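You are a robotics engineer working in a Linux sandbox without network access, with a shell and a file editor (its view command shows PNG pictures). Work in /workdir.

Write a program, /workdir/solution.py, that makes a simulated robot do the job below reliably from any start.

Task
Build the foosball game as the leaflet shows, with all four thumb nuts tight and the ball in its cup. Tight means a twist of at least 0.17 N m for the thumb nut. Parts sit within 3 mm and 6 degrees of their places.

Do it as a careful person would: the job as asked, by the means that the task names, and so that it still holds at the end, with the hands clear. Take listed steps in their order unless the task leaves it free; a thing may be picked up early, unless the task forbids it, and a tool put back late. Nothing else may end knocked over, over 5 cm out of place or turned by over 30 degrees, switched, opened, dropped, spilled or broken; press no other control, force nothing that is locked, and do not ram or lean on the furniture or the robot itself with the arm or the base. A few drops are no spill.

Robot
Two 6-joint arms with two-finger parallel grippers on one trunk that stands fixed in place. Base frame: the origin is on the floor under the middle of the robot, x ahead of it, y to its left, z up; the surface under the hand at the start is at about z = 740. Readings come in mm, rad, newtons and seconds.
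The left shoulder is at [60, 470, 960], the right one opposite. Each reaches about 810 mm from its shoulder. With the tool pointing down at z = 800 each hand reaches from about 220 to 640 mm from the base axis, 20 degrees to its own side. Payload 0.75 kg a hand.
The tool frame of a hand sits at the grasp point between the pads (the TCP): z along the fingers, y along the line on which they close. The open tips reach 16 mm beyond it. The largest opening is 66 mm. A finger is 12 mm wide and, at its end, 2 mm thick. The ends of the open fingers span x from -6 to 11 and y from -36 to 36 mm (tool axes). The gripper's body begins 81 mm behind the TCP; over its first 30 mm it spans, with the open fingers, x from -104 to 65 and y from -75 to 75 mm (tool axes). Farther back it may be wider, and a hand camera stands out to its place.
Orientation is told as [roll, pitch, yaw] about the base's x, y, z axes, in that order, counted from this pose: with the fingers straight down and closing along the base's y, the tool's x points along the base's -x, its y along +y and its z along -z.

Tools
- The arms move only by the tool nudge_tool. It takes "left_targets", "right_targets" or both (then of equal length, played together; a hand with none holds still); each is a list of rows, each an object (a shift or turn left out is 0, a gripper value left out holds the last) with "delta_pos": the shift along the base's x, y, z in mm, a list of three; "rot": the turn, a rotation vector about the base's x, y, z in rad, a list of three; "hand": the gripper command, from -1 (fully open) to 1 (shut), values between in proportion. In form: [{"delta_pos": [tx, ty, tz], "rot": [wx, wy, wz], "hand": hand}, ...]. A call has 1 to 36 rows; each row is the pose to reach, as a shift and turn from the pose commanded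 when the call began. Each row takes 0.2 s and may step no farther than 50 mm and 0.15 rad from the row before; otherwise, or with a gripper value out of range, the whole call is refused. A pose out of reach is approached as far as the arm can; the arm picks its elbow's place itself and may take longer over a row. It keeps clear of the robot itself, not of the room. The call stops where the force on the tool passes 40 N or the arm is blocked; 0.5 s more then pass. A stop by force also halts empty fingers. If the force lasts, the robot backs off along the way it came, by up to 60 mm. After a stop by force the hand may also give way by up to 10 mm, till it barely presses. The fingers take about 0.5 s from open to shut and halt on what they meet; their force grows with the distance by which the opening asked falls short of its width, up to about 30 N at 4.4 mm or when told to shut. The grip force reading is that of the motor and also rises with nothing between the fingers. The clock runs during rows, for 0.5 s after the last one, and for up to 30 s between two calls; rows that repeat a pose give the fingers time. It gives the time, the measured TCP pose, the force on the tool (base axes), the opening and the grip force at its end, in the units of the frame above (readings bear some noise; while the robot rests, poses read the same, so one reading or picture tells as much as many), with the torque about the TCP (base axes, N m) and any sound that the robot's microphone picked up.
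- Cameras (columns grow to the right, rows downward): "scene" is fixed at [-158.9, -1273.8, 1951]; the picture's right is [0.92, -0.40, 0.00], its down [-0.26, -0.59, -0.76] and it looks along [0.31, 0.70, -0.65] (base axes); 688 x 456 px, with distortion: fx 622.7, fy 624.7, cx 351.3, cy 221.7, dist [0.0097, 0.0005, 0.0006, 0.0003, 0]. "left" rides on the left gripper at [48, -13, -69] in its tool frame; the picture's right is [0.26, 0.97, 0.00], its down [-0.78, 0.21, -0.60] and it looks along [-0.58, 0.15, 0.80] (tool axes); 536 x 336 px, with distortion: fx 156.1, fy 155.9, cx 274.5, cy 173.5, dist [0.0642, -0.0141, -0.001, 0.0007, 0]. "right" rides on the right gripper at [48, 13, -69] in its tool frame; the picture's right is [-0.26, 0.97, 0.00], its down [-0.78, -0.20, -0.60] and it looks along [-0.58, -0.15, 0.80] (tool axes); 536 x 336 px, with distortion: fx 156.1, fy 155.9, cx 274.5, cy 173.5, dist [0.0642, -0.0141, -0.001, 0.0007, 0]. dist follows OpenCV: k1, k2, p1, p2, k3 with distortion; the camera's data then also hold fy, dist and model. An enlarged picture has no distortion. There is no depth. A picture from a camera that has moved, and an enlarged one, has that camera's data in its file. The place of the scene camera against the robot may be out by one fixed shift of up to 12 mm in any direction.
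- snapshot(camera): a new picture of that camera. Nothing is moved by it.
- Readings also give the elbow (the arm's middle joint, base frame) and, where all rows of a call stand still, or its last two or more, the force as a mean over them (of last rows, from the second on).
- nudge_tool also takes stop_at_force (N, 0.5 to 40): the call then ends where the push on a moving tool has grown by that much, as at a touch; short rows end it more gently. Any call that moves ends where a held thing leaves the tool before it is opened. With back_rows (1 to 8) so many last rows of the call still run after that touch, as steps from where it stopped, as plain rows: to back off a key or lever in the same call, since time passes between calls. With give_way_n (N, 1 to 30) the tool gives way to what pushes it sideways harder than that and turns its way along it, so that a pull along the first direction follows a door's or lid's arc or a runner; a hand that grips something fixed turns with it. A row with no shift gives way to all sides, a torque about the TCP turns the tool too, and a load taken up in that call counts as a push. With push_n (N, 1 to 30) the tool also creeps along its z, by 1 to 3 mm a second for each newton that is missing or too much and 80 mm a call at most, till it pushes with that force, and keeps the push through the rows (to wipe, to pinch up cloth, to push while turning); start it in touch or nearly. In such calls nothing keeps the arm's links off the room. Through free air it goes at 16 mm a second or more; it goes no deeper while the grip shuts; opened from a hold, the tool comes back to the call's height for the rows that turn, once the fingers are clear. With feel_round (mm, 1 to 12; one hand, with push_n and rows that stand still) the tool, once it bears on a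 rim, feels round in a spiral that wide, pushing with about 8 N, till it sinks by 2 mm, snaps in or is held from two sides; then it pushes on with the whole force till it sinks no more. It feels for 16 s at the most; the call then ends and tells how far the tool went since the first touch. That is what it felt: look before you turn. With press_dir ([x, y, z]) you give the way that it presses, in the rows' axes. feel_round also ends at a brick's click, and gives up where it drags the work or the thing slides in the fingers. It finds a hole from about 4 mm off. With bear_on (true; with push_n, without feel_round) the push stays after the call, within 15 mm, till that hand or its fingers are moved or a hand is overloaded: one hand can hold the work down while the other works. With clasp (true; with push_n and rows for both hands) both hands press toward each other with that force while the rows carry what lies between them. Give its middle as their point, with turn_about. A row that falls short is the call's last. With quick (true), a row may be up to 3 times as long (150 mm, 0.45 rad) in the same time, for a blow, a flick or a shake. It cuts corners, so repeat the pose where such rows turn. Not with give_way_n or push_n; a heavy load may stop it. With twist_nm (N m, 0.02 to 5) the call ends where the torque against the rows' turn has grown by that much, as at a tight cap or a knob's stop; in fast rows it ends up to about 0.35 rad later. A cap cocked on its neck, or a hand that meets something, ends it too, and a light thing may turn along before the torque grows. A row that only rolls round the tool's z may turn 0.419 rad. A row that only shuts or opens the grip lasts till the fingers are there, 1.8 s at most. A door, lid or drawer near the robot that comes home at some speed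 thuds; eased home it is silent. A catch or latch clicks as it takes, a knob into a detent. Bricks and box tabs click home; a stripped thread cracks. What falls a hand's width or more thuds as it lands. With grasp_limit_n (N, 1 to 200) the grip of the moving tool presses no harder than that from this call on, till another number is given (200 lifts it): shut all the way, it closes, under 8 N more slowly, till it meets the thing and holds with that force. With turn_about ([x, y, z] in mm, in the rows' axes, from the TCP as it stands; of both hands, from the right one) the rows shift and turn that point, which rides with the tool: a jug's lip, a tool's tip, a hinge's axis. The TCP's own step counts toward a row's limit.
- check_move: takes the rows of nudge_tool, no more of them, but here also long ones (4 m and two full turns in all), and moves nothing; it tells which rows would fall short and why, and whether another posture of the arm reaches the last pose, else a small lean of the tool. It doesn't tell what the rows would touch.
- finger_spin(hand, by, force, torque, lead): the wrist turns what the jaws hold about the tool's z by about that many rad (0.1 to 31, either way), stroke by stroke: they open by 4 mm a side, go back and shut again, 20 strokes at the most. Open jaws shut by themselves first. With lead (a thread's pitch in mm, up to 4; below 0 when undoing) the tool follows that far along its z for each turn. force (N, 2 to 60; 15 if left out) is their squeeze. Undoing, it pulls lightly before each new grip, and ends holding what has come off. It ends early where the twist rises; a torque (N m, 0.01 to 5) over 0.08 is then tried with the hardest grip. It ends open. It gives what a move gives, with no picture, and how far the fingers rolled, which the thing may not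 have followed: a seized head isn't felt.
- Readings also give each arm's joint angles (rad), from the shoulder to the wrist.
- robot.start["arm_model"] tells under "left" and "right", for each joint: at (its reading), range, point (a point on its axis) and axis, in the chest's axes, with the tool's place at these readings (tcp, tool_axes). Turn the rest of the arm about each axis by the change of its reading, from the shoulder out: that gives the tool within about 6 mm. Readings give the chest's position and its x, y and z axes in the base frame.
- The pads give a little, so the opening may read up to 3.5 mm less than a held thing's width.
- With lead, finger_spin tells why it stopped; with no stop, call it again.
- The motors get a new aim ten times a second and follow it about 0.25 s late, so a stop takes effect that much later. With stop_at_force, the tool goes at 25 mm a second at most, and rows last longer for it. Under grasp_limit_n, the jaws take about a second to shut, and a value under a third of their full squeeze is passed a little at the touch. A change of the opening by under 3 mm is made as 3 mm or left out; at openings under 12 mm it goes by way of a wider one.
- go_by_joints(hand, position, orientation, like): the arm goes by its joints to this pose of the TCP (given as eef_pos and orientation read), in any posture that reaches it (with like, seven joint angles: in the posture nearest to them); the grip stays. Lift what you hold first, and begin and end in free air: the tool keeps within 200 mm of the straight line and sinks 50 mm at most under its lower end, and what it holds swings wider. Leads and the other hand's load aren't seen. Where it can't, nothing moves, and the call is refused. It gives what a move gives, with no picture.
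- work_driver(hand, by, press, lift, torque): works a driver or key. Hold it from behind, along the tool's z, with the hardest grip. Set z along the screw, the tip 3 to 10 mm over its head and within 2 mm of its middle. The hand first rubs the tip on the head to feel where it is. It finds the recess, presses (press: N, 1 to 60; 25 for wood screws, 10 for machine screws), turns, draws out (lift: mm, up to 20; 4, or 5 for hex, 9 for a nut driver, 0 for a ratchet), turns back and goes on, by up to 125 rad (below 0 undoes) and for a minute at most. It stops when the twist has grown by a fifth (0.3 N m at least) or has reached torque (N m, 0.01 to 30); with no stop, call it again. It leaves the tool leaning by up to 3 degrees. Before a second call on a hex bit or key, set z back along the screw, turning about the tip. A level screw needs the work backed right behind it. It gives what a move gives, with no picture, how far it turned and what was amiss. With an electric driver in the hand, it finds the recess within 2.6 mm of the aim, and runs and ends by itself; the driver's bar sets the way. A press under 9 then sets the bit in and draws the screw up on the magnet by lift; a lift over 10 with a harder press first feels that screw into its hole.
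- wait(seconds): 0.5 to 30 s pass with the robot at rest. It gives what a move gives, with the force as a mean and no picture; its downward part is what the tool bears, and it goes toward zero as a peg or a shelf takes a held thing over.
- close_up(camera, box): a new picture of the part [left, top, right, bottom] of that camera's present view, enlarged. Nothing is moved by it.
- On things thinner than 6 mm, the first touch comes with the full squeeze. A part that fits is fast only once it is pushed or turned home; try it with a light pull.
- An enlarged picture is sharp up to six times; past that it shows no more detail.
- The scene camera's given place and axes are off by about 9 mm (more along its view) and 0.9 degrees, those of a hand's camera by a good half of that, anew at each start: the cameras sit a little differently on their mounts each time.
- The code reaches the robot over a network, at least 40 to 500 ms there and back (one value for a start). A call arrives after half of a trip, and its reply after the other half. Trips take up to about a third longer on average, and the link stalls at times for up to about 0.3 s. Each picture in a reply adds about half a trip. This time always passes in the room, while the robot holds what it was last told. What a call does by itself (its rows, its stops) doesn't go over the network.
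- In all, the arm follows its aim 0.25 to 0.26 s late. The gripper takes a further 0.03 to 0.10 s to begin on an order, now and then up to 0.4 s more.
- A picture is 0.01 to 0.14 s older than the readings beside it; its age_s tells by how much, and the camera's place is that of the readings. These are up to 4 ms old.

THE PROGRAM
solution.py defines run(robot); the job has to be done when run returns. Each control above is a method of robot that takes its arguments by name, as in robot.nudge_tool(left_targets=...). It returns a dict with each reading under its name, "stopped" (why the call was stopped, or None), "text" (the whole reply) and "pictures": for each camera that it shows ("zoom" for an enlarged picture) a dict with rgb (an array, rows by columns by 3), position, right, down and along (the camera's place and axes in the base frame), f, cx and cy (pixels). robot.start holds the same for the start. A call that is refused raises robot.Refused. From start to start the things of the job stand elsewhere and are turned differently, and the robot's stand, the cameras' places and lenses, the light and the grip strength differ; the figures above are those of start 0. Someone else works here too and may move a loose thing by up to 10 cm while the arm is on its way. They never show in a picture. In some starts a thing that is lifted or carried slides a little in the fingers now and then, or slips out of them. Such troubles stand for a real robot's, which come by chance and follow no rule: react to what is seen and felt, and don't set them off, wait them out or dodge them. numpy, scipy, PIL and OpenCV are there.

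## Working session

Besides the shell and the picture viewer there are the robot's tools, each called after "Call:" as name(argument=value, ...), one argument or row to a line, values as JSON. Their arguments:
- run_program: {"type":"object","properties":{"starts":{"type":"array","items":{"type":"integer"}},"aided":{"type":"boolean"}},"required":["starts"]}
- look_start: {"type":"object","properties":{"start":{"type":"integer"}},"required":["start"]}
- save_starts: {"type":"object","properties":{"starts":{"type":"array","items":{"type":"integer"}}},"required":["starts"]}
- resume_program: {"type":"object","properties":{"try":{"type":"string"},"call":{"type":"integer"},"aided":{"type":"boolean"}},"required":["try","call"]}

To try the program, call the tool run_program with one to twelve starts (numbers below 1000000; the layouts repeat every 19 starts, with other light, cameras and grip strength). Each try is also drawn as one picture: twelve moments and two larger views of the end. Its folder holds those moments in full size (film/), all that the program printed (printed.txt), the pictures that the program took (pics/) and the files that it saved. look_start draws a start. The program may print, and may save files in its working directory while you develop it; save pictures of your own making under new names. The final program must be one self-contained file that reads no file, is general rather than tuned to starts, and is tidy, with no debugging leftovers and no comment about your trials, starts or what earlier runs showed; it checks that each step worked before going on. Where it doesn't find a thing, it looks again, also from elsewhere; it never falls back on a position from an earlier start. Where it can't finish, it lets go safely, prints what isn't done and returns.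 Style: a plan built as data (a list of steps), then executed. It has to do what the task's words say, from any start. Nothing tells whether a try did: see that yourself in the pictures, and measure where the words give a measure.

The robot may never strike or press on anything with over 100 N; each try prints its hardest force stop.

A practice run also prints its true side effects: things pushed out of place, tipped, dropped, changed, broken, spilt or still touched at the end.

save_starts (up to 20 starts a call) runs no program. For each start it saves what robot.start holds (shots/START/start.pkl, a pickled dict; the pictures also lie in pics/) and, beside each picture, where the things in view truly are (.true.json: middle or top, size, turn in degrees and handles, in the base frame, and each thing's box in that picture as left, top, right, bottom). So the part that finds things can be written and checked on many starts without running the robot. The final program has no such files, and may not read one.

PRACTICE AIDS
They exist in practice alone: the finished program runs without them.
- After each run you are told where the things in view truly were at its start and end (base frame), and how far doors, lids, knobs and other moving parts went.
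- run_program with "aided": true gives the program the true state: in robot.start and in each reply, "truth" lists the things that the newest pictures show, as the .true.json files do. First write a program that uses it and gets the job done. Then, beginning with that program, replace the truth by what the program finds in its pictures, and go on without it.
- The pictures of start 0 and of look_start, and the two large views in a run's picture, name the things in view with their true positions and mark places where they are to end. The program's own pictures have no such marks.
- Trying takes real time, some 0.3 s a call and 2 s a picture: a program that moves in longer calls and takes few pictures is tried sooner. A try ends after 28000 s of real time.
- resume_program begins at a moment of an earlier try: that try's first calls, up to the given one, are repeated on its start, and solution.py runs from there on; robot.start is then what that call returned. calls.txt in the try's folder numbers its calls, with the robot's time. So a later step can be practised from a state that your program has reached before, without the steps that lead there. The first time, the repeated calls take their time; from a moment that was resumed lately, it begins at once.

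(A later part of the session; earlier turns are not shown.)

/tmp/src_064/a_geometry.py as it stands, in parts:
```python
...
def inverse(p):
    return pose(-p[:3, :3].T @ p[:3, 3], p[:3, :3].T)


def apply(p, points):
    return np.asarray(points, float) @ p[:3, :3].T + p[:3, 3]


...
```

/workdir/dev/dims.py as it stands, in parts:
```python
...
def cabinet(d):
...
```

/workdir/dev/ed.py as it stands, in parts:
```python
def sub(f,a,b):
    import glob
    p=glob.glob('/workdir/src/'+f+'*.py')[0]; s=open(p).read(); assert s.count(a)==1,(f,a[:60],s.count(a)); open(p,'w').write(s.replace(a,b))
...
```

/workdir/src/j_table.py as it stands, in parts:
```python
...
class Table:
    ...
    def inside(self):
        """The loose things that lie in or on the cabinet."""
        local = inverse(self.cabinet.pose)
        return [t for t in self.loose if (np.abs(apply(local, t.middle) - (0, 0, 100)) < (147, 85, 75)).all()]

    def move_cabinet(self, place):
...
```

```bash
cd /workdir && cat src/c_parts.py src/d_kinds.py
```

```text
# ---------------------------------------------------------------- the parts

TABLE = 740.0
BOARD = 8.0
WALL_TOP, PITCH_LEVEL, POCKET_FLOOR, ROD_LEVEL, CUP_FLOOR = 82.0, 28.0, 25.0, 73.7, 56.4
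STUD, STUD_TOP, PIN_TOP = (70.0, 79.0), 103.0, 91.0
RAIL_HEIGHT, RAIL_TOP, BALL_RADIUS = 12.0, 94.0, 9.0
SIDES = (-1, 1)


def cabinet_shape():
    """x runs to the blue end, the cup hangs on the -y side, the origin is on the table."""
    top, pitch = WALL_TOP, PITCH_LEVEL
    solids = [box("pitch", (-135.3, 135.3), (-73, 73), (24, pitch)), box("wood", (-135, 135), (-73, 73), (16, 24)),
              box("wood", (-13.3, 13.3), (-111.7, -108.2), (53, 63.5), 0.6),
              box("wood", (-13.3, 13.3), (-88.5, -84), (53, 63.5), 0.6),
              box("wood", (-13.3, 13.3), (-111.7, -84), (53, CUP_FLOOR), 0.6)]
    lines = [painted_line([(0, -73, pitch), (0, 73, pitch)], 1.2), painted_circle(EZ * pitch, 24, 1.2)]
    cuts = [-147] + [x + s * 4.35 for x in (-105, -35, 35, 105) for s in SIDES] + [147]
    for s in SIDES:
        wall = (s * 72.9, s * 85)
        solids += [box("wood", (-147, 147), wall, (15.6, 70.6), 1.0),
                   box("red" if s < 0 else "blue", (s * 102.45, s * 135.3), (-29.4, 29.4), (27, pitch + 0.05)),
                   box("wood", (s * 135, s * 174.4), (-33.3, 33.3), (18, POCKET_FLOOR), 1.0),
                   box("wood", (s * 168.5, s * 174.4), (-33.3, 33.3), (23, 33.6), 1.0),
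                   box("wood", (s * 9.8, s * 13.3), (-111.7, -84), (53, 63.5), 0.6)]
        for a, b in zip(cuts[::2], cuts[1::2]):
            profile = ((a, 68), (b, 68), (a, top - 2.2), (b, top - 2.2), (a + 2.2, top), (b - 2.2, top))
            solids.append(hull("wood", [(x, y, z) for y in wall for x, z in profile], 0.5))
        lines.append(painted_line([(s * x, y, pitch) for x, y in
                                   ((135, 46.65), (83.7, 46.65), (83.7, -46.65), (135, -46.65))], 1.2))
        for t in SIDES:
            stud = np.array([s * STUD[0], t * STUD[1], 0])
            solids += [box("wood", (s * 134.8, s * 147), (t * 27.7, t * 76), (15.6, top), 1.0),
                       box("wood", (s * 145, s * 174.4), (t * 27.5, t * 33.3), (23, 33.6), 1.0),
                       box("wood", (s * 122, s * 147), (t * 60, t * 85), (0, 16), 1.0),
                       cylinder("steel", stud + EZ * (top - 1), stud + EZ * STUD_TOP, 3.05, 1.0),
                       cylinder("brass", (s * 141, t * 43, top - 1), (s * 141, t * 43, PIN_TOP), 2.55, 2.0)]
    return Shape(solids, lines)


def goal_shape():
    """Open toward -x."""
    solids = [box("white", (-16, 16), (-27, 27), heights, 0.6) for heights in ((0, 3), (47, 50))]
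    solids.append(box("net", (14, 15.5), (-24, 24), (3, 47)))
    for s in SIDES:
        solids.append(box("net", (-13, 13), (s * 25, s * 26.5), (3, 47)))
        solids += [box("white", (t * 13, t * 16), (s * 24, s * 27), (1, 49), 0.6) for t in SIDES]
    return Shape(solids)


def nut_shape():
    return Shape([cylinder("black", EZ * 4.8, EZ * 16, 12.2, 0.2), cylinder("brass", EZ * 0, EZ * 4.8, 7.7, 0.2),
                  cylinder("hole", EZ * -0.05, EZ * 16.05, 3.25)])


def bar_shape(colour):
    """Along x."""
    solids = [box(colour, (-54, 54), (-8, 8), (0, 10.8), 0.8), cylinder("steel", (-33, 0, 19.5), (33, 0, 19.5), 1.2)]
    for s in SIDES:
        solids += [box(colour, (s * 30.8, s * 34.8), (-2.6, 2.6), (10, 25), 0.6),
                   cylinder("bore", (s * 43, 0, -0.05), (s * 43, 0, 10.85), 3.0)]
    solids += [cylinder("white", (x - 3.9, 0, 19.5), (x + 3.9, 0, 19.5), 5, 3.8) for x in range(-18, 19, 9)]
    return Shape(solids)


def rail_shape():
    return Shape([box("rail", (-147, 147), (-9, 9), (0, RAIL_HEIGHT), 0.8)]
                 + [cylinder("bore", (s * STUD[0], 0, -0.05), (s * STUD[0], 0, RAIL_HEIGHT + 0.05), 3.4) for s in SIDES])


def rod_shape(colour, men):
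    """Along x with the handle at -x; the origin is on the axis, between the bumpers."""
    solids = [cylinder("steel", EX * -107, EX * 111, 3.25, 0.3), cylinder(colour, EX * -159, EX * -107, 8.3, 1.5)]
    solids += [cylinder("black", EX * (s * 54.2), EX * (s * 60.6), 6.55, 1.0) for s in SIDES]
    for x in men:
        solids += [box(colour, (x - 8.75, x + 8.75), (-5.8, 5.8), (-13.5, 8.1), 2.0),
                   box("white", (x - 7, x + 7), (-5.05, 5.05), (-24.3, -12.5), 1.5),
                   box(colour, (x - 4.45, x + 4.45), (-3.6, 3.6), (-37.5, -23.5), 1.0),
                   box("black", (x - 4.9, x + 4.9), (-4.25, 4.25), (-41.8, -37.1), 1.0), sphere("skin", (x, 0, 14.3), 6)]
    return Shape(solids)


RAIL_RESTS = (43.0, 87.0)


def tray_shape():
    solids = [box("board", (-160, 160), (-109, 109), (0, BOARD), 0.5), box("board", (124, 146), (-51, -29), (7, 13), 0.5)]
    solids += [box("board", (s * 89, s * 101), (33, 98), (7, 16), 0.5) for s in SIDES]
    solids += [cylinder("board", (x, y, 7), (x, y, 20), 2.2) for x in (-128, -83) for y in (-12, -68)]
    return Shape(solids)


def rack_shape():
    return Shape([box("board", (-160, 160), (-108, 108), (0, BOARD), 0.5)]
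                 + [box("board", (s * 71, s * 81), (-100, 100), (7, 61), 0.5) for s in SIDES])


def leaflet_shape():
    """It faces -x and leans back on a flat foot; the origin is under its lower edge."""
    return Shape([hull("white", [(x + d, y, z) for x, z in ((0, 1), (140, 266)) for y in (-210, 210) for d in (0, 4)]),
                  box("net", (4, 190), (-210, 210), (0, 2))])


def finger_shape(margin=0.0):
    """The finger on the +y side, with its tip's inner face at y = 0."""
    m = margin
    return Shape([hull("finger", [(x, y, 16 + m) for x in (-2.2 - m, 7.6 + m) for y in (-m, 1.7 + m)]
                       + [(x, y, -44) for x in (-21.4 - m, 20.5 + m) for y in (4.7 - m, 25 + m)])])


CABINET = cabinet_shape()
FINGER, FINGER_SHADOW = finger_shape(), finger_shape(1.5)


class Gate:
    """A level on a thing's way down to its seat, at which some of its points must be well aimed.

    points: x, y, whether a miss along x and along y counts, and how large it may be.
    depths: how far below the level the thing has to be seen, stage by stage, to count as through.
    """

    def __init__(self, level, points, depths=(1.6,)):
        self.level, self.points, self.depths = level, points, depths

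    def misses(self, offsets):
        """By how much its points are off, in the directions that count, at these offsets."""
        x, y, yaw = np.moveaxis(offsets, -1, 0)
        return [np.hypot(along * (x - yaw * py), across * (y + yaw * px)) for px, py, along, across, _ in self.points]

    def excesses(self, offsets):
        return [miss - point[4] for miss, point in zip(self.misses(offsets), self.points)]

    def depth(self, place):
        """How far the highest of its points is below its level."""
        return self.level - apply(place, [(x, y, 0) for x, y, *_ in self.points])[:, 2].max()


class Kind:
    """What is known of one sort of thing.

    key: the colour that gives it away. rests: the directions in it that may point up.
    twins: in how many turns about z it is the same. grips: point, closing line, width, cost.
    gates: the narrow places on its way down to its seat.
    marks: points of which the camera should see one while the thing is held.
    rolls: by how much it may be turned about x when it is put in its place.
    tips: further directions that may point up when it leans on something.
    leans: from which angles it falls back to its first rest.
    guises: turns about its middle, after which its outline may look much the same.
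    play: how far off along x, y and z it may seem when it is in its place.
    square: it is large and stands level on the table, about square to the robot.
    sure: how well a find from afar has to match to be believed; shadows mimic what is small and black.
    """

    def __init__(self, name, shape, key, count=1, rests=(EZ,), twins=1, grips=(), gates=(), marks=(),
                 rolls=(0,), tips=(), leans=(12, 24), guises=(), play=2.3, square=False, sure=0.57):
        self.name, self.shape, self.key, self.count, self.square = name, shape, MATERIAL[key], count, square
        self.rests, self.twins, self.play, self.sure, self.large = unit(rests), spins(twins), play, sure, shape.reach > 100
        self.grips, self.gates, self.marks, self.tips, self.leans = grips, gates, marks, tips, leans
        self.skin = np.vstack([shape.corners, shape.edges[::4, :3]])
        self.bulk = grid(*(np.linspace(a, b, int((b - a) / 20) + 2) for a, b in zip(shape.low, shape.high)))
        self.rolls = np.array([pose(rotation=turn(EX * roll * DEG)) for roll in rolls])
        self.guises = [pose(shape.middle, rotation) @ pose(-shape.middle) for rotation in guises]

    def resting(self, up):
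        """Its pose on a level at height 0 with this direction up."""
        rotation = swing(up, EZ)
        return pose(-EZ * (self.shape.corners @ rotation[2]).min(), rotation)

    def settled(self, place):
        """The number of the rest to which it falls when it is let go at this pose, and its pose then."""
        nearness = (place @ self.twins)[:, 2, :3] @ self.rests.T + 0.2 * (np.arange(len(self.rests)) == 0)
        twin, rest = np.unravel_index(nearness.argmax(), nearness.shape)
        rotation = (place @ self.twins[twin])[:3, :3]
        return int(rest), pose(place[:3, 3], swing(rotation @ self.rests[rest], EZ) @ rotation)

    def sway(self, place):
        """The doubt about the pose of a thing that rolls freely about its x."""
        return spread((10 * (len(self.rolls) > 1), 0, 0), 0, place)


class Thing:
    """One thing on the table, at the pose where it was last seen."""

    def __init__(self, kind, place):
        self.kind, self.pose = kind, place

    @property
    def body(self):
        return self.kind.shape, self.pose

    @property
    def middle(self):
        return apply(self.pose, self.kind.shape.middle)

    def corners(self, margin=0.0):
        return apply(self.pose, block(self.kind.shape.low - margin, self.kind.shape.high + margin))

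    def spans(self, point, margin):
        """Whether a point is within a margin of its box."""
        shape = self.kind.shape
        return (np.abs(apply(inverse(self.pose), point) - shape.middle) < (shape.high - shape.low) / 2 + margin).all()


def rod_kind(colour, role):
    men = (0,) if role == "keeper" else (-34, 34)
    places = (-40, -30, -20, 22) if role == "keeper" else (-14, -5, 5, 14)
    grips = [(EX * x, turn(EX * roll * DEG) @ EY, 7, 0.015 * abs(x + 20)) for x in places for roll in range(0, 180, 15)]
    return Kind(f"{colour} {role} rod", rod_shape(colour, men), colour, rests=(EZ, EY, -EY), grips=grips,
                gates=[Gate(11.3, [(s * 79, 0, 0, 1, 3.0) for s in SIDES] + [(0, 0, 1, 0, 1.5)])],
                rolls=(-30, -15, 0) + ((8,) if role == "keeper" else (15, 30)), play=(5, 4, 4))


def bar_kind(colour):
    grips = [((x, 0, 7), EY, 16, 0.02 * abs(x)) for x in range(-24, 25, 12)]
    grips += [((x, 0, z), EY, 16, cost) for x in (-18, 0, 18) for z, cost in ((8.6, 0.6), (2.2, 2.0))]
    grips += [((0, 0, 12), EZ, 24.5, 1.0)] + [((s * 47, 0, 5.4), EZ, 10.8, 1.2) for s in SIDES]
    return Kind(f"{colour} score bar", bar_shape(colour), colour, rests=(EZ, EY, -EZ), twins=2, grips=grips, leans=(31, 34),
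                tips=[unit((0, 1, -1))], guises=[turn(EX * angle * DEG) for angle in range(45, 360, 45)],
                gates=[Gate(9.0, [(s * 43, 0, 1, 1, 1.5) for s in SIDES])])


GOAL = Kind("goal", goal_shape(), "white", 2, (EZ, EY, EX, -EX), tips=[unit((s, 0, 0.9)) for s in SIDES], sure=0.7,
            grips=[((x, 0, 44), EY, 54, 0.02 * abs(x)) for x in (-8, 0, 5, 9)]
            + [((0, y, 46), EX, 32, 0.5 + 0.02 * abs(y)) for y in (-12, 0, 12)],
            gates=[Gate(57.0, [(-11, -27, 0, 1, 0.8), (-16, 27, 0, 1, 0.8)], (1.6, 5.5)),
                   Gate(8.6, [(s * 16, s * 27, 1, 0, 0.9) for s in SIDES] + [(16, 0, 0, 1, 0.7)], (1.6, 7.0))])
RODS = {(colour, role): rod_kind(colour, role) for colour in ("red", "blue") for role in ("keeper", "forward")}
RAIL = Kind("rail", rail_shape(), "rail", 2, (EZ, EY), 2, leans=(40, 46), guises=[turn(EX * s * 22 * DEG) for s in SIDES],
            grips=[((x, 0, 7), EY, 18, 0.6 * abs(x / 26) ** 3) for x in range(-39, 40, 13)]
            + [((x, 0, 6), EZ, 12, 0.6 * abs(x / 26) ** 3) for x in (-26, 0, 26)],
            marks=[(s * STUD[0], 0, RAIL_HEIGHT) for s in SIDES], play=(2.3, 2.3, 4),
            gates=[Gate(21.0, [(s * STUD[0], 0, 1, 1, 1.2) for s in SIDES], (1.6, 4.5))])
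NUT = Kind("thumb nut", nut_shape(), "black", 4, (EZ, (0.74, 0, 0.67), EX, -EZ), 24, sure=0.68,
           grips=[(EZ * 10.4, EY, 24, 0.0), (EZ * 7.5, EY, 24, 2.5), (EZ * 8, EZ, 16, 3.0)],
           guises=[spin[:3, :3] @ turn(EX * tilt * DEG) for tilt, count in ((28, 6), (58, 8), (152, 4), (180, 1)) for spin in spins(count)],
           gates=[Gate(3.0, [(0, 0, 1, 1, 0.85)] + [(5 * s, 5 * t, 0, 0, 2) for s in SIDES for t in SIDES], (2.0,))])
BARS = {colour: bar_kind(colour) for colour in ("red", "blue")}
BALL = Kind("ball", Shape([sphere("yellow", (0, 0, 0), BALL_RADIUS)]), "yellow", twins=24, play=5.0,
            grips=[((0, 0, 0), EY, 18, 0.0), ((0, 0, 2.3), EY, 18, 2.0)], gates=[Gate(0.0, [(0, 0, 1, 1, 2.2)], ())])
FRAME = Kind("cabinet", CABINET, "pitch")
LEAFLET = Kind("leaflet", leaflet_shape(), "white", square=True)
TRAY = Kind("tray", tray_shape(), "board", square=True)
RACK = Kind("rack", rack_shape(), "board", square=True)
PIN = Kind("pin", Shape([cylinder("steel", EZ * -9, EZ * 0, 2.8), cylinder("wood", EZ * -20, EZ * -9, 30)]), "steel", twins=24,
           grips=[(EZ * z, EY, 5.5, 0.0) for z in (0.3, -1.5)])
PINS = np.array([(s * x, t * y, z) for x, y, z in ((*STUD, STUD_TOP), (141, 43, PIN_TOP)) for s in SIDES for t in SIDES])


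# ---------------------------------------------------------------- the plan

class Step:
    """Puts a thing in its seat, given in the cabinet's frame. Steps of one stage may go in any order.

    The thing is let go `above` its seat; a screwed thing is then turned down and tightened.
    """

    def __init__(self, stage, title, kind, seat, above=0.0, screwed=False):
        self.stage, self.title, self.kind, self.above, self.screwed = stage, title, kind, above, screwed
        self.seat = flat_pose(*seat[:3], seat[3] * DEG)
        self.release = shifted(self.seat, EZ * above)


PLAN = [
    Step(1, "goal at the red end", GOAL, (-151.8, 0, POCKET_FLOOR, 180)),
    Step(1, "goal at the blue end", GOAL, (151.8, 0, POCKET_FLOOR, 0)),
    Step(2, "red keeper rod", RODS["red", "keeper"], (-105, 0, ROD_LEVEL, 90)),
    Step(2, "red forward rod", RODS["red", "forward"], (35, 0, ROD_LEVEL, 90)),
    Step(3, "blue keeper rod", RODS["blue", "keeper"], (105, 0, ROD_LEVEL, -90)),
    Step(3, "blue forward rod", RODS["blue", "forward"], (-35, 0, ROD_LEVEL, -90)),
    Step(4, "rail on the cup's side", RAIL, (0, -STUD[1], WALL_TOP, 0)),
    Step(4, "rail on the plain side", RAIL, (0, STUD[1], WALL_TOP, 0)),
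    Step(5, "nut at the red end, cup's side", NUT, (-STUD[0], -STUD[1], RAIL_TOP, 0), above=6.0, screwed=True),
    Step(5, "nut at the blue end, cup's side", NUT, (STUD[0], -STUD[1], RAIL_TOP, 0), above=6.0, screwed=True),
    Step(5, "nut at the red end, plain side", NUT, (-STUD[0], STUD[1], RAIL_TOP, 0), above=6.0, screwed=True),
    Step(5, "nut at the blue end, plain side", NUT, (STUD[0], STUD[1], RAIL_TOP, 0), above=6.0, screwed=True),
    Step(6, "red score bar", BARS["red"], (-141, 0, WALL_TOP, 90)),
    Step(6, "blue score bar", BARS["blue"], (141, 0, WALL_TOP, 90)),
    Step(7, "ball in its cup", BALL, (0, -98.3, 67.0, 0), above=7.0),
]
SLIDING = [step for step in PLAN if step.kind in RODS.values()]


@functools.lru_cache(maxsize=None)
def built(steps):
    """The cabinet with the things of these steps in their seats, as one kind of thing."""
    solids = [solid.placed(step.seat) for step in steps for solid in step.kind.shape.solids]
    return Kind("cabinet", Shape(CABINET.solids + solids, CABINET.lines), "pitch")
```

```bash
cd /workdir && cat src/m_scout.py; ls runs | tail -20; cat runs/066_start108/printed.txt | tail -30
```

```text
# ---------------------------------------------------------------- getting about and looking

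PARKING = np.array([250.0, 520.0, 1020.0])
OVERVIEWS = ((500, 0), (500, 200), (500, -200), (620, 0), (380, 0))
TILES = (((-20, 0), (-20, 180), (-20, 330), (-20, 480)),
         ((-170, 130), (130, 130), (130, 360), (-170, 360), (-20, 630)))
NOOKS = ([((s * 75, t * 105, 8), (70, 12)) for s in SIDES for t in SIDES] + [((s * 175, 0, 8), (18, 85)) for s in SIDES]
         + [((s * 65, 0, PITCH_LEVEL + 8), (60, 60)) for s in SIDES])
NET_DETAIL = 0.013
GOAL_TURNS = np.array([pose(GOAL.shape.middle, turn(EZ * spin * DEG) @ turn(EX * roll * DEG)) @ pose(-GOAL.shape.middle)
                       for roll in range(0, 360, 90) for spin in (0, 180)])


def patch_at(point, half_x, half_y):
    return np.asarray(point, float) + block((-half_x, -half_y, 0), (half_x, half_y, 0))


def border(colours, table, inward):
    """An edge of the table: the innermost long straight edge between the large things on it and the robot's stand.

    The end of a rail or rod may overhang it.
    """
    along = np.cross(EZ, inward)
    feet = np.vstack([thing.corners() for thing in [table.cabinet] + table.fixtures]
                     + [(thing.corners() + thing.middle) / 2 for thing in table.loose if thing.kind.large])
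    gaps, slopes = grid(np.arange(14, 290, 3.0), np.arange(-0.14, 0.141, 0.014)).T
    normals, marks = inward - np.outer(slopes, along), np.arange((feet @ along).min(), (feet @ along).max(), 20)
    offsets = (normals @ feet.T).min(1) - gaps
    depths = offsets[:, None] + np.outer(slopes, marks)
    points, steps, counts = depths[..., None] * inward + np.outer(marks, along) + EZ * TABLE, np.zeros((len(gaps), 3)), 6.0
    for c in colours:
        before, after = (c.view.project(points + inward * side)[0] for side in (-6, 6))
        seen = c.free.take(c.index(before)) & c.free.take(c.index(after))
        steps = steps + (np.tanh((c.view.sample(after) - c.view.sample(before)) / 0.3) * seen[..., None]).sum(1)
        counts = counts + seen.sum(1)
    scores, middles = np.linalg.norm(steps, axis=1) / counts * (points[..., 0].mean(1) > STAND_FRONT + 3), depths.mean(1)
    inner = middles[scores >= 0.55 * scores.max()].max()
    best = np.argmax(scores * (np.abs(middles - inner) < 14))
    record("edge", None, normal=normals[best], offset=offsets[best], gap=gaps[best], score=scores[best], top=scores.max())
    return np.r_[normals[best, :2], offsets[best]] if scores[best] > 0.22 else np.r_[inward[:2], (feet @ inward).min() - 5]


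def net_match(view, place, known):
    """For each of GOAL_TURNS, how well a goal turned so would show its net where the view has a fine pattern."""
    shape, scores = GOAL.shape, np.zeros(len(GOAL_TURNS))
    toward = unit(apply(inverse(place), view.eye) - shape.middle)
    for axis in np.nonzero(np.abs(toward) > 0.35)[0]:
        spans = [np.arange(low + 7, high - 7, 0.4) for low, high in zip(shape.low, shape.high)]
        spans[axis] = [(shape.high if toward[axis] > 0 else shape.low)[axis]]
        face = apply(place, grid(*spans)).reshape(len(spans[int(axis == 0)]), -1, 3)
        shown = view.sample(view.project(face)[0])[..., 2]
        detail = cv2.blur(np.abs(cv2.GaussianBlur(shown, (0, 0), 1.0) - cv2.GaussianBlur(shown, (0, 0), 4.0)), (15, 15))
        points, netlike = face[4::8, 4::8].reshape(-1, 3), np.tanh(2 * np.log(detail[4::8, 4::8].ravel() / NET_DETAIL + 1e-3))
        rays, ranges = unit(points - view.eye), np.linalg.norm(points - view.eye, axis=1)
        seen = view.shows(view.project(points)[0]) & (cast(view.blockers() + known, view.eye, rays)[0] > ranges)
        nets = np.array([cast([(shape, turned)], view.eye, rays)[1] == MATERIAL["net"] for turned in place @ GOAL_TURNS])
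        scores += abs(toward[axis]) * (2 * nets - 1) @ (netlike * seen)
    return scores


class Scout:
    """Moves the arms through free air, and keeps the list of what is on the table true by looking.

    Glare can spoil a thing's edges; `leniency` is how much weaker a match than usual is accepted.
    """

    def __init__(self, robot):
        self.arms = [Arm(robot, side) for side in ("left", "right")]
        self.table, self.parked = Table(flat_pose(*OVERVIEWS[0], TABLE)), set()
        self.leniency = 0.0

    def park(self, arm):
        if arm not in self.parked:
            arm.follow(route(arm, pose(PARKING * (1, arm.sign, 1), DOWN), self.table.relief()))
            self.parked.add(arm)

    def go(self, arm, goal, load=None, opening=None):
        """Brings a hand to a pose over all that stands about, once the other hand is out of the way."""
        self.park(self.arms[1 - self.arms.index(arm)])
        self.parked.discard(arm)
        bulk = () if load is None else [apply(load.hold, load.thing.kind.bulk)]
        arm.follow(route(arm, goal, self.table.relief(load and load.thing), *bulk), opening)

    def face(self, points, distance, arms=None, directions=None, blockers=()):
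        """Turns a camera on these points, from above unless directions are given; tells whose it is, or None."""
        target, relief, offers = points.mean(0), self.table.relief(), []
        for arm in arms or self.arms:
            outward = unit((target - arm.link.shoulder) * (1, 1, 0))
            slants = [outward * math.sin(angle * DEG) - EZ * math.cos(angle * DEG) for angle in range(0, 60, 11)]
            cost, tool = viewpoint(arm, points, distance, slants if directions is None else directions, relief, blockers)
            offers.append((cost + 0.17 * (arm in self.parked), arm, tool))
        _, arm, tool = min(offers, key=lambda offer: offer[0])
        if tool is None:
            return None
        try:
            self.go(arm, tool, opening=OPEN)
        except OutOfReach:
            return arm if norm((arm.tool - tool)[:3, 3]) < 40 and turns_from(arm.tool, tool) < 12 * DEG else None
        return arm

    # The cabinet.

    def spot_cabinet(self):
        """Finds the cabinet without knowing where it is."""
        for x, y in [self.table.cabinet.pose[:2, 3], *OVERVIEWS]:
            area = patch_at((x, y, TABLE + 30), 220, 220)
            arm = self.face(area, 400)
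            if arm:
                view = arm.look(area)
                quality, place = find(built(tuple(self.table.seated)), [Colours(view)], [], within(area.mean(0), 400), (0,))
                record("spot", view, [(CABINET, place)] * (place is not None), quality=quality)
                if quality > 0.42:
                    return self.table.move_cabinet(levelled(place, TABLE))
        raise Trouble("the cabinet is not to be seen")

    def sight_cabinet(self, arm, views, shift=3.0):
        """The cabinet's pose as this hand sees it; it may have moved by about `shift`."""
        table = self.table
        doubt = arm.doubt(table.cabinet.pose[:3, 3]) + spread((0, 0, shift / 2.5), (shift, shift, 0))
        found = fit(views, CABINET, table.cabinet.pose, doubt, table.bodies(table.cabinet))
        record("cabinet", views, [(CABINET, found.pose)], share=found.share, count=found.count)
        if found.share < 0.4 - 0.6 * self.leniency or found.count < 30:
            raise Trouble("the cabinet is not where it was")
        table.move_cabinet(levelled(found.pose, TABLE))
        return found.pose

    def anchored(self, views, cabinet):
        """The views that show the cabinet at this pose, moved so that they show it where the table has it."""
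        for view in views:
            view.pose = self.table.cabinet.pose @ inverse(cabinet) @ view.pose
        return views

    def locate_cabinet(self):
        """Looks at the cabinet from above, and for it if it has been moved; gives the views."""
        for shift in (8.0, 15.0):
            arm = self.face(self.table.cabinet.corners(), 290)
            try:
                if arm:
                    views = [arm.look(self.table.cabinet.corners(15))]
                    return self.anchored(views, self.sight_cabinet(arm, views, shift))
            except Trouble:
                pass
            self.spot_cabinet()
        raise Trouble("the cabinet is not to be seen")

    def calibrate(self):
        for _ in range(3):
            self.spot_cabinet()
            calibration = Calibration(self.arms, self.table.cabinet.pose)
            for arm in sorted(self.arms, key=lambda a: a in self.parked):
                self.go(arm, calibration.stance(arm, *STANCES[0]))
                if not calibration.measure(arm):
                    break
            else:
                return self.table.move_cabinet(calibration.cabinet)
        raise Trouble("the cameras could not be calibrated")

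    # The loose things.

    def scan(self, tiles):
        """Views of the table on both sides of the cabinet, and the colours of wide ones from near it."""
        views, wide = [], []
        for arm in sorted(self.arms, key=lambda a: a in self.parked):
            for x, y in tiles:
                area = patch_at(self.table.cabinet.pose[:3, 3] + (x, arm.sign * y, 5), 260, 140)
                if self.face(area, 430, [arm]):
                    views.append(arm.look(area))
                    record("tile", views[-1])
                    if y < 200:
                        wide.append(Colours(arm.look()))
        return views, wide

    def scan_nooks(self):
        """Views of the places in and round the cabinet that its walls hide from most sides."""
        cabinet, views = self.table.cabinet, []
        slants = [turn(EZ * heading * DEG) @ (lean, 0, -1) for lean in (0.25, 0.7) for heading in range(0, 360, 45)]
        for middle, (x, y) in sorted(NOOKS, key=lambda nook: apply(cabinet.pose, nook[0])[1]):
            area = apply(cabinet.pose, middle + grid((-x, 0, x), (-y, 0, y), [0]))
            slants.sort(key=lambda slant: slant @ (area.mean(0) - cabinet.middle))
            arm = self.face(area, 260, directions=slants[:12], blockers=self.table.bodies())
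            if arm:
                views.append(arm.look(patch_at(area.mean(0), 120, 120)))
                record("nook", views[-1])
        return views, []

    def survey(self, kinds):
        """Finds a loose thing of each of these kinds, and all that stands about.

        The large things come first: before any of them has been moved, they tell where the table ends.
        """
        table, views, wide, centre = self.table, [], [], self.table.cabinet.pose[:3, 3]
        table.loose, untouched = [], table.borders is NO_BORDERS
        for tiles in (*TILES, None):
            more, wider = self.scan(tiles) if tiles else self.scan_nooks()
            views, wide = views + more, wide + wider
            if not table.fixtures:
                quality, place = find(LEAFLET, wide, [table.cabinet.body], within(centre + EX * 300, 330))
                record("found", None, kind=LEAFLET.name, quality=quality, pose=place)
                table.fixtures = [Thing(LEAFLET, place)] if quality > 0.35 else []
            colours = [Colours(view, table.masks()) for view in views]
            for c, thing in itertools.product(colours, table.assembly + table.loose):
                c.claim(*thing.body)
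            for large in (True, False):
                if large and untouched:
                    table.borders = NO_BORDERS
                missing = Counter(kinds) - Counter(thing.kind for thing in table.loose)
                table.loose += find_all([kind for kind in missing.elements() if kind.large == large], colours, table.bodies(),
                                        lambda kind: table.odds(kind, centre, 700), 0 if tiles else len(more))
                self.find_boards(colours)
                if untouched:
                    table.borders = [border(wide, table, EX), border(colours, table, EY), border(colours, table, -EY)]
                    table.loose = [thing for thing in table.loose if table.bears(thing.middle)]
            if len(table.loose) == len(kinds):
                break

    def find_boards(self, colours):
        """Finds the rack under the rods and the tray under the other parts.

        Glare on the table can pass for a board, so the rails on their rests give further guesses for the tray.
        """
        table = self.table
        rails = [levelled(place, TABLE) for thing in table.loose if thing.kind is RAIL for place in thing.pose @ RAIL.twins]
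        for kind, hints in ((RACK, []), (TRAY, [rail @ pose(-EY * y) for rail in rails for y in RAIL_RESTS if rail[0, 0] > 0.7])):
            hints += [thing.pose for thing in table.fixtures if thing.kind is kind]
            table.fixtures = [thing for thing in table.fixtures if thing.kind is not kind]
            on_it = [t.middle for t in table.loose if (t.kind in RODS.values()) == (kind is RACK)]
            middle, known = np.median(on_it + [hint[:3, 3] for hint in hints] or [table.cabinet.middle], axis=0), table.bodies()
            nearest = sorted(colours, key=lambda c: norm(c.view.eye - middle) - 1e3 * in_sight([c], kind, pose(middle)))[:3]
            offers = [judge(kind, nearest, hint, spread((0.4, 0.4, 2), (8, 8, 2), hint), known) for hint in hints]
            quality, place = max(offers + [find(kind, colours, known, within(middle, 160))], key=lambda offer: offer[0])
            record("found", None, kind=kind.name, quality=quality, pose=place)
            table.fixtures += [Thing(kind, place)] if quality > 0.25 else []

    def refit(self, views, thing, doubt, weakest=0.0):
        """Fits a thing anew; gives the share of its edges that show, or 0 if the views or the worst of them show too few."""
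        kind, known = thing.kind, self.table.bodies(thing)
        first = fit(views, kind.shape, thing.pose, doubt + kind.sway(thing.pose), known)
        places = [first.pose @ guise for guise in kind.guises if first.share < 0.68]
        others = [fit(views, kind.shape, place, loose_doubt(kind, place, 12, 2.5, views[0].eye), known) for place in places]
        found = max([first] + others, key=lambda offer: offer.share + 0.09 * (offer is first))
        record(thing.kind.name, views, [(thing.kind.shape, found.pose)], share=found.share, count=found.count, weakest=found.weakest)
        if found.share < 0.44 - self.leniency or found.weakest < weakest - self.leniency or found.count < 12:
            return 0.0
        thing.pose = min(found.pose @ kind.twins, key=lambda twin: turns_from(twin, thing.pose))
        return found.share

    def recognise(self, views, thing, radius, sure):
        """Fits a loose thing anew and, unless that is `sure`, looks for it within a radius; tells whether it shows."""
        table, kind, known, eye = self.table, thing.kind, self.table.bodies(thing), views[0].eye
        colours = [Colours(view, table.masks()) for view in views]
        for c, other in itertools.product(colours, table.assembly + table.loose):
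            if other is not thing and other.kind.key == kind.key:
                c.claim(*other.body)
        quality, place = judge(kind, colours, thing.pose, loose_doubt(kind, thing.pose, 6, 5, eye), known)
        quality *= in_sight(colours, kind, place) > 0.7
        record("kept", views, [(kind.shape, place)], kind=kind, quality=quality)
        if quality < sure:
            anew = find(kind, colours, known, table.odds(kind, thing.middle, radius), ALL_LEVELS)
            quality, place = max((quality + 0.03, place), anew, key=lambda offer: offer[0])
            record("refound", views, [(kind.shape, place)], kind=kind, quality=quality)
        if quality < 0.57 - 0.6 * self.leniency:
            return False
        thing.pose = place
        if kind.guises:
            self.refit(views, thing, loose_doubt(kind, place, 1, 0.5, eye) + spread(0, EX * 12 * kind.shape.slender, place))
        thing.pose = shifted(thing.pose, (eye - thing.middle) * table.sunken(thing) / (eye[2] - thing.middle[2]))
        return True

    def inspect(self, thing):
        """Takes two near looks at a loose thing and its neighbours, and looks for it if it has been moved."""
        table, kind = self.table, thing.kind
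        for margin in (35, 150):
            area = thing.corners(margin) * (1, 1, 0) + EZ * thing.middle[2]
            arm = self.face(area, np.clip(110 + 0.7 * kind.shape.reach + 1.3 * margin, 170, 360), blockers=table.bodies(thing))
            if not arm:
                continue
            views = [arm.look(area)]
            self.go(arm, beside(arm, arm.tool, 45, table.relief()))
            views.append(arm.look(area))
            if self.recognise(views, thing, kind.shape.reach + margin, 0.8):
                for other in table.loose:
                    if other is not thing and all(view.shows(view.project(other.corners())[0], 0).all() for view in views):
                        self.recognise(views, other, other.kind.shape.reach + 10, 0.68)
                if kind is GOAL:
                    self.orient_goal(thing, views)
                return
        table.loose.remove(thing)
        table.phantoms.append(thing)
        raise Trouble(f"the {kind.name} is not where it was")

    def orient_goal(self, goal, views):
        """A goal's outline is much the same whichever way round it stands or lies, but its net tells.

        Adds a look at each of two opposite faces to the views; tells whether the goal is turned as was thought.
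        """
        place, known = goal.pose, self.table.bodies(goal)
        middle, scores = goal.middle, sum(net_match(view, place, known) for view in views)
        for side in SIDES:
            outward = side * unit(place[:3, 0 if abs(place[2, 0]) < 0.8 else 2] * (1, 1, 0))
            face = middle + 16 * outward + [np.cross(EZ, outward) * y + EZ * z for y in (-22, 22) for z in (-11, 21)]
            directions = [turn(EZ * aside * DEG) @ (-outward * math.sin(angle * DEG) - EZ * math.cos(angle * DEG))
                          for angle in (42, 32, 55) for aside in (0, -25, 25)]
            arm = self.face(face, 170, directions=directions, blockers=known)
            if arm:
                view = arm.look(goal.corners(12))
                if self.refit([view], goal, arm.doubt(middle) + loose_doubt(GOAL, place, 2, 2.5, view.eye)):
                    scores = scores + net_match(view, goal.pose, known)
                record("mesh", view, [goal.body], side=side, scores=scores.round().tolist())
                goal.pose = place
        best = int(np.argmax(scores + 20 * (np.arange(len(scores)) == 0) + (place @ GOAL_TURNS)[:, 2, 1:3].sum(1)))
        if best:
            goal.pose = place @ GOAL_TURNS[best]
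            self.refit(views, goal, loose_doubt(GOAL, goal.pose, 3, 2.5, views[0].eye))
        return best == 0
064_start117
064_start129
065_start119
065_start120
065_start121
065_start122
065_start124
065_start125
065_start126
065_start128
065_start130
065_start131
065_start137
065_start161
066_start108
066_start119
066_start123
066_start124
m12.pkl
m2.pkl
goal at the blue end: the goal is not in its seat
goal at the blue end: the right hand is held up
goal at the blue end: the right arm was stopped: row 5 (right hand): the force on the tool passed its limit at
goal at the blue end: the right hand is held up
goal at the blue end: the right hand is held up
goal at the blue end: the right hand is held up
stopped
done 0
calls 522 t 1006 cpu 209
```

```bash
cd /workdir && python3 - <<'E'
exec(open('dev/ed.py').read())
sub('j','''        """The loose things that lie in or on the cabinet."""
        local = inverse(self.cabinet.pose)
        return [t for t in self.loose if (np.abs(apply(local, t.middle) - (0, 0, 100)) < (147, 85, 75)).all()]
''','''        """The loose things that lie in or on the cabinet, or in one of its goal pockets."""
        local, extents = inverse(self.cabinet.pose), ((147, 85, 75), (175, 34, 75))
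        return [t for t in self.loose if (np.abs(apply(local, t.middle) - (0, 0, 100)) < extents).all(1).any()]
''')
E
sed -n 97,108p src/j_table.py; cat dev/stub.py; cat dev/harness.py; ls dev; ls -t /tmp/*.py | head
```

```text
        return max(0.0, ground - lowest[:, 2].min())

    def inside(self):
        """The loose things that lie in or on the cabinet, or in one of its goal pockets."""
        local, extents = inverse(self.cabinet.pose), ((147, 85, 75), (175, 34, 75))
        return [t for t in self.loose if (np.abs(apply(local, t.middle) - (0, 0, 100)) < extents).all(1).any()]

    def move_cabinet(self, place):
        change = place @ np.linalg.inv(self.cabinet.pose)
        for thing in self.assembly + self.inside():
            thing.pose = change @ thing.pose

import sys; sys.path.insert(0,'/workdir/dev')
import harness as H, builtins
H.F.print=lambda t: builtins.print(t.replace('; the commanded pose is now the measured one','').replace('stopped in row','row')[:110])
def hook(tag,x):
    if tag=='trouble':
        hook.n=getattr(hook,'n',0)+1
        if hook.n>=12: raise H.Stop()
def run(robot): H.main(robot,hook=hook)
"""dev runner: loads src as a module, logs record() calls, saves checkpoints, resumes from them"""
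import sys,types,pickle,os,time,glob,io,traceback
sys.path.insert(0,'/workdir/dev')
from load import load
F=types.ModuleType('foos'); sys.modules['foos']=F; load(F.__dict__)
import numpy as np, cv2
F.PARTS=[F.RAIL,*F.BARS.values(),*F.RODS.values(),F.GOAL,F.NUT,F.BALL]
np.set_printoptions(linewidth=250,suppress=True,precision=2)
def constants():
    C={}
    for k in F.PARTS+[F.FRAME,F.LEAFLET,F.TRAY,F.RACK,F.PIN]: C['K'+k.name]=k; C['S'+k.name]=k.shape
    for s in F.PLAN: C['P'+s.title]=s
    C['finger']=F.FINGER; C['shadow']=F.FINGER_SHADOW
    return C
class Stop(BaseException): pass
class Robot:
    def __init__(s,robot,n=0): s.r=robot; s.n=n; s.start=robot.start; s.Refused=robot.Refused; s.t=0; s.truth=None; s.last=None
    def __getattr__(s,name):
        def call(**k):
            s.n+=1; r=getattr(s.r,name)(**k); s.t=r.get('time_s',s.t)
            if r.get('truth'): s.truth=r['truth']
            if name=='nudge_tool':
                s.last=r
                L=[l for l in r['text'].split('\n') if not l.startswith(('left_','right_','chest','time_s','truth','left joints','right joints','stops so far','stopped in'))]
                if r['stopped'] or r.get('sound'): log('reply',stopped=r['stopped'],sound=r.get('sound'))
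                if L: log('text',said=' | '.join(L)[:260])
            return r
        return call
R=None; N=[0]; LOG=None; HOOK=None
def dump(obj,path):
    ids={id(v):k for k,v in constants().items()}
    class P(pickle.Pickler):
        def persistent_id(s,o): return 'robot' if isinstance(o,Robot) else ids.get(id(o))
    P(open(path,'wb')).dump(obj)
def undump(path,robot=None):
    C=constants(); C['robot']=robot
    class U(pickle.Unpickler):
        def persistent_load(s,k): return C[k]
    return U(open(path,'rb')).load()
def fmt(v):
    if isinstance(v,np.ndarray) and v.shape==(4,4): return '(%.1f,%.1f,%.1f|%.0f t%.0f)'%(*v[:3,3],np.degrees(np.arctan2(v[1,0],v[0,0])),np.degrees(np.arccos(min(1,abs(v[2,2])))))
    if isinstance(v,np.ndarray) and v.shape==(6,): return str(v/([F.DEG]*3+[1]*3))
    if isinstance(v,(float,np.floating)): return '%.3f'%v if abs(v)<0.1 else '%.2f'%v
    if isinstance(v,(complex,np.complexfloating)): return '(%.0f,%.0f)'%(v.real,v.imag)
    if isinstance(v,F.Kind): return v.name
    return str(v)
def log(tag,**info):
    LOG.write('c%d t%.0f %s %s\n'%(R.n,R.t,tag,' '.join('%s=%s'%(k,fmt(v)) for k,v in info.items()))); LOG.flush()
AIDED=[False]
def judge(b,final=False):
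    """true offsets of the seated parts"""
    if not AIDED[0]: return
    T=R.snapshot(camera='scene').get('truth'); T=T['things'] if isinstance(T,dict) else T
    cab=[t for t in T if 'cabinet' in t['name']]
    if not cab: return
    c=F.flat_pose(*cab[0]['centre'][:2],740,cab[0]['yaw']*F.DEG)@F.pose((0,13.4,0)); out=[]
    for step in b.table.seated:
        want=F.apply(step.seat,step.kind.shape.middle); name={'rail':'side rail','ball':'yellow ball'}.get(step.kind.name,step.kind.name)
        ts=[(F.apply(F.inverse(c),t['centre'])-want,t) for t in T if t['name']==name]
        if not ts: continue
        d,t=min(ts,key=lambda x:np.linalg.norm(x[0]))
        if np.abs(d).max()>2.2 or t.get('tilt',0)>2: out.append('%s %s t%s'%(step.title,np.rint(d).astype(int).tolist(),t.get('tilt')))
    log('TRUTH',off='; '.join(out))
    if final: print('off:','; '.join(out))
def record(tag,views,bodies=(),**info):
    if tag=='tow': return
    if tag=='checkpoint':
        b=info['builder']; judge(b); dump(b,'ck%d.pkl'%R.n); log('CHECKPOINT',done=len(b.done),cpu=int(time.process_time()))
        if HOOK: HOOK(tag,b)
        return
    if views is not None:
        views=views if isinstance(views,list) else [views]
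        for v in views:
            if not hasattr(v,'file'):
                v.file='v%d.jpg'%N[0]; cv2.imwrite('rec/'+v.file,v.rgb[...,::-1],[1,96]); N[0]+=1
        rid=len(os.listdir('rec/i'))
        dump(dict(tag=tag,info=info,bodies=list(bodies),views=[dict(file=v.file,f=v.f,centre=v.centre,pose=v.pose,fingers=v.fingers,tint=v.tint) for v in views]),'rec/i/%d.pkl'%rid)
        info=dict(info,**({'at':bodies[0][1]} if len(bodies) and bodies[0][1] is not None else {})); tag='#%d %s'%(rid,tag)
    log(tag,**info)
    if HOOK: HOOK(tag,info)
F.record=record
def main(robot,resume=None,hook=None,body=None):
    """resume=(run folder, call)"""
    global R,LOG,HOOK
    os.makedirs('rec/i',exist_ok=True); LOG=open('log.txt','w'); HOOK=hook; R=Robot(robot,resume[1] if resume else 0)
    AIDED[0]='truth' in robot.start; b=None
    try:
        if resume:
            b=undump('/workdir/runs/%s/ck%d.pkl'%resume,R); b.prepare=lambda: b.__dict__.pop('prepare')
            b.table.__dict__.setdefault('phantoms',[])
        else: b=F.Builder(R)
        if body: body(b)
        else:
            b.build(); print('left:',[s.title for s in b.waiting])
    except Stop: print('stopped')
    except Exception: print(traceback.format_exc()[-900:])
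    if b is not None: judge(b,True); print('done',len(b.done))
    print('calls',R.n,'t',int(R.t),'cpu',int(time.process_time()))
__pycache__
aid.py
build.py
dims.py
draw.py
ed.py
env.py
ex.py
fr.py
goalstat.py
harness.py
lg.sh
liftstat.py
load.py
log.pkl
mont.py
nutstat.py
ortho.py
pics.py
rec.py
recs.py
res.sh
show.py
state.pkl
state2.pkl
state3.pkl
state4.pkl
stub.py
t_boards.py
t_border.py
t_border2.py
t_border3.py
t_find.py
t_first.py
t_plan.py
t_right.py
t_shade.py
t_survey.py
tpose.py
tr.sh
truth.py
tune.py
/tmp/t5.py
/tmp/t4.py
/tmp/t3.py
/tmp/t2.py
/tmp/net.py
/tmp/tnet.py
/tmp/gather.py
/tmp/sol_064.py
/tmp/sol_new.py
/tmp/t93.py
```

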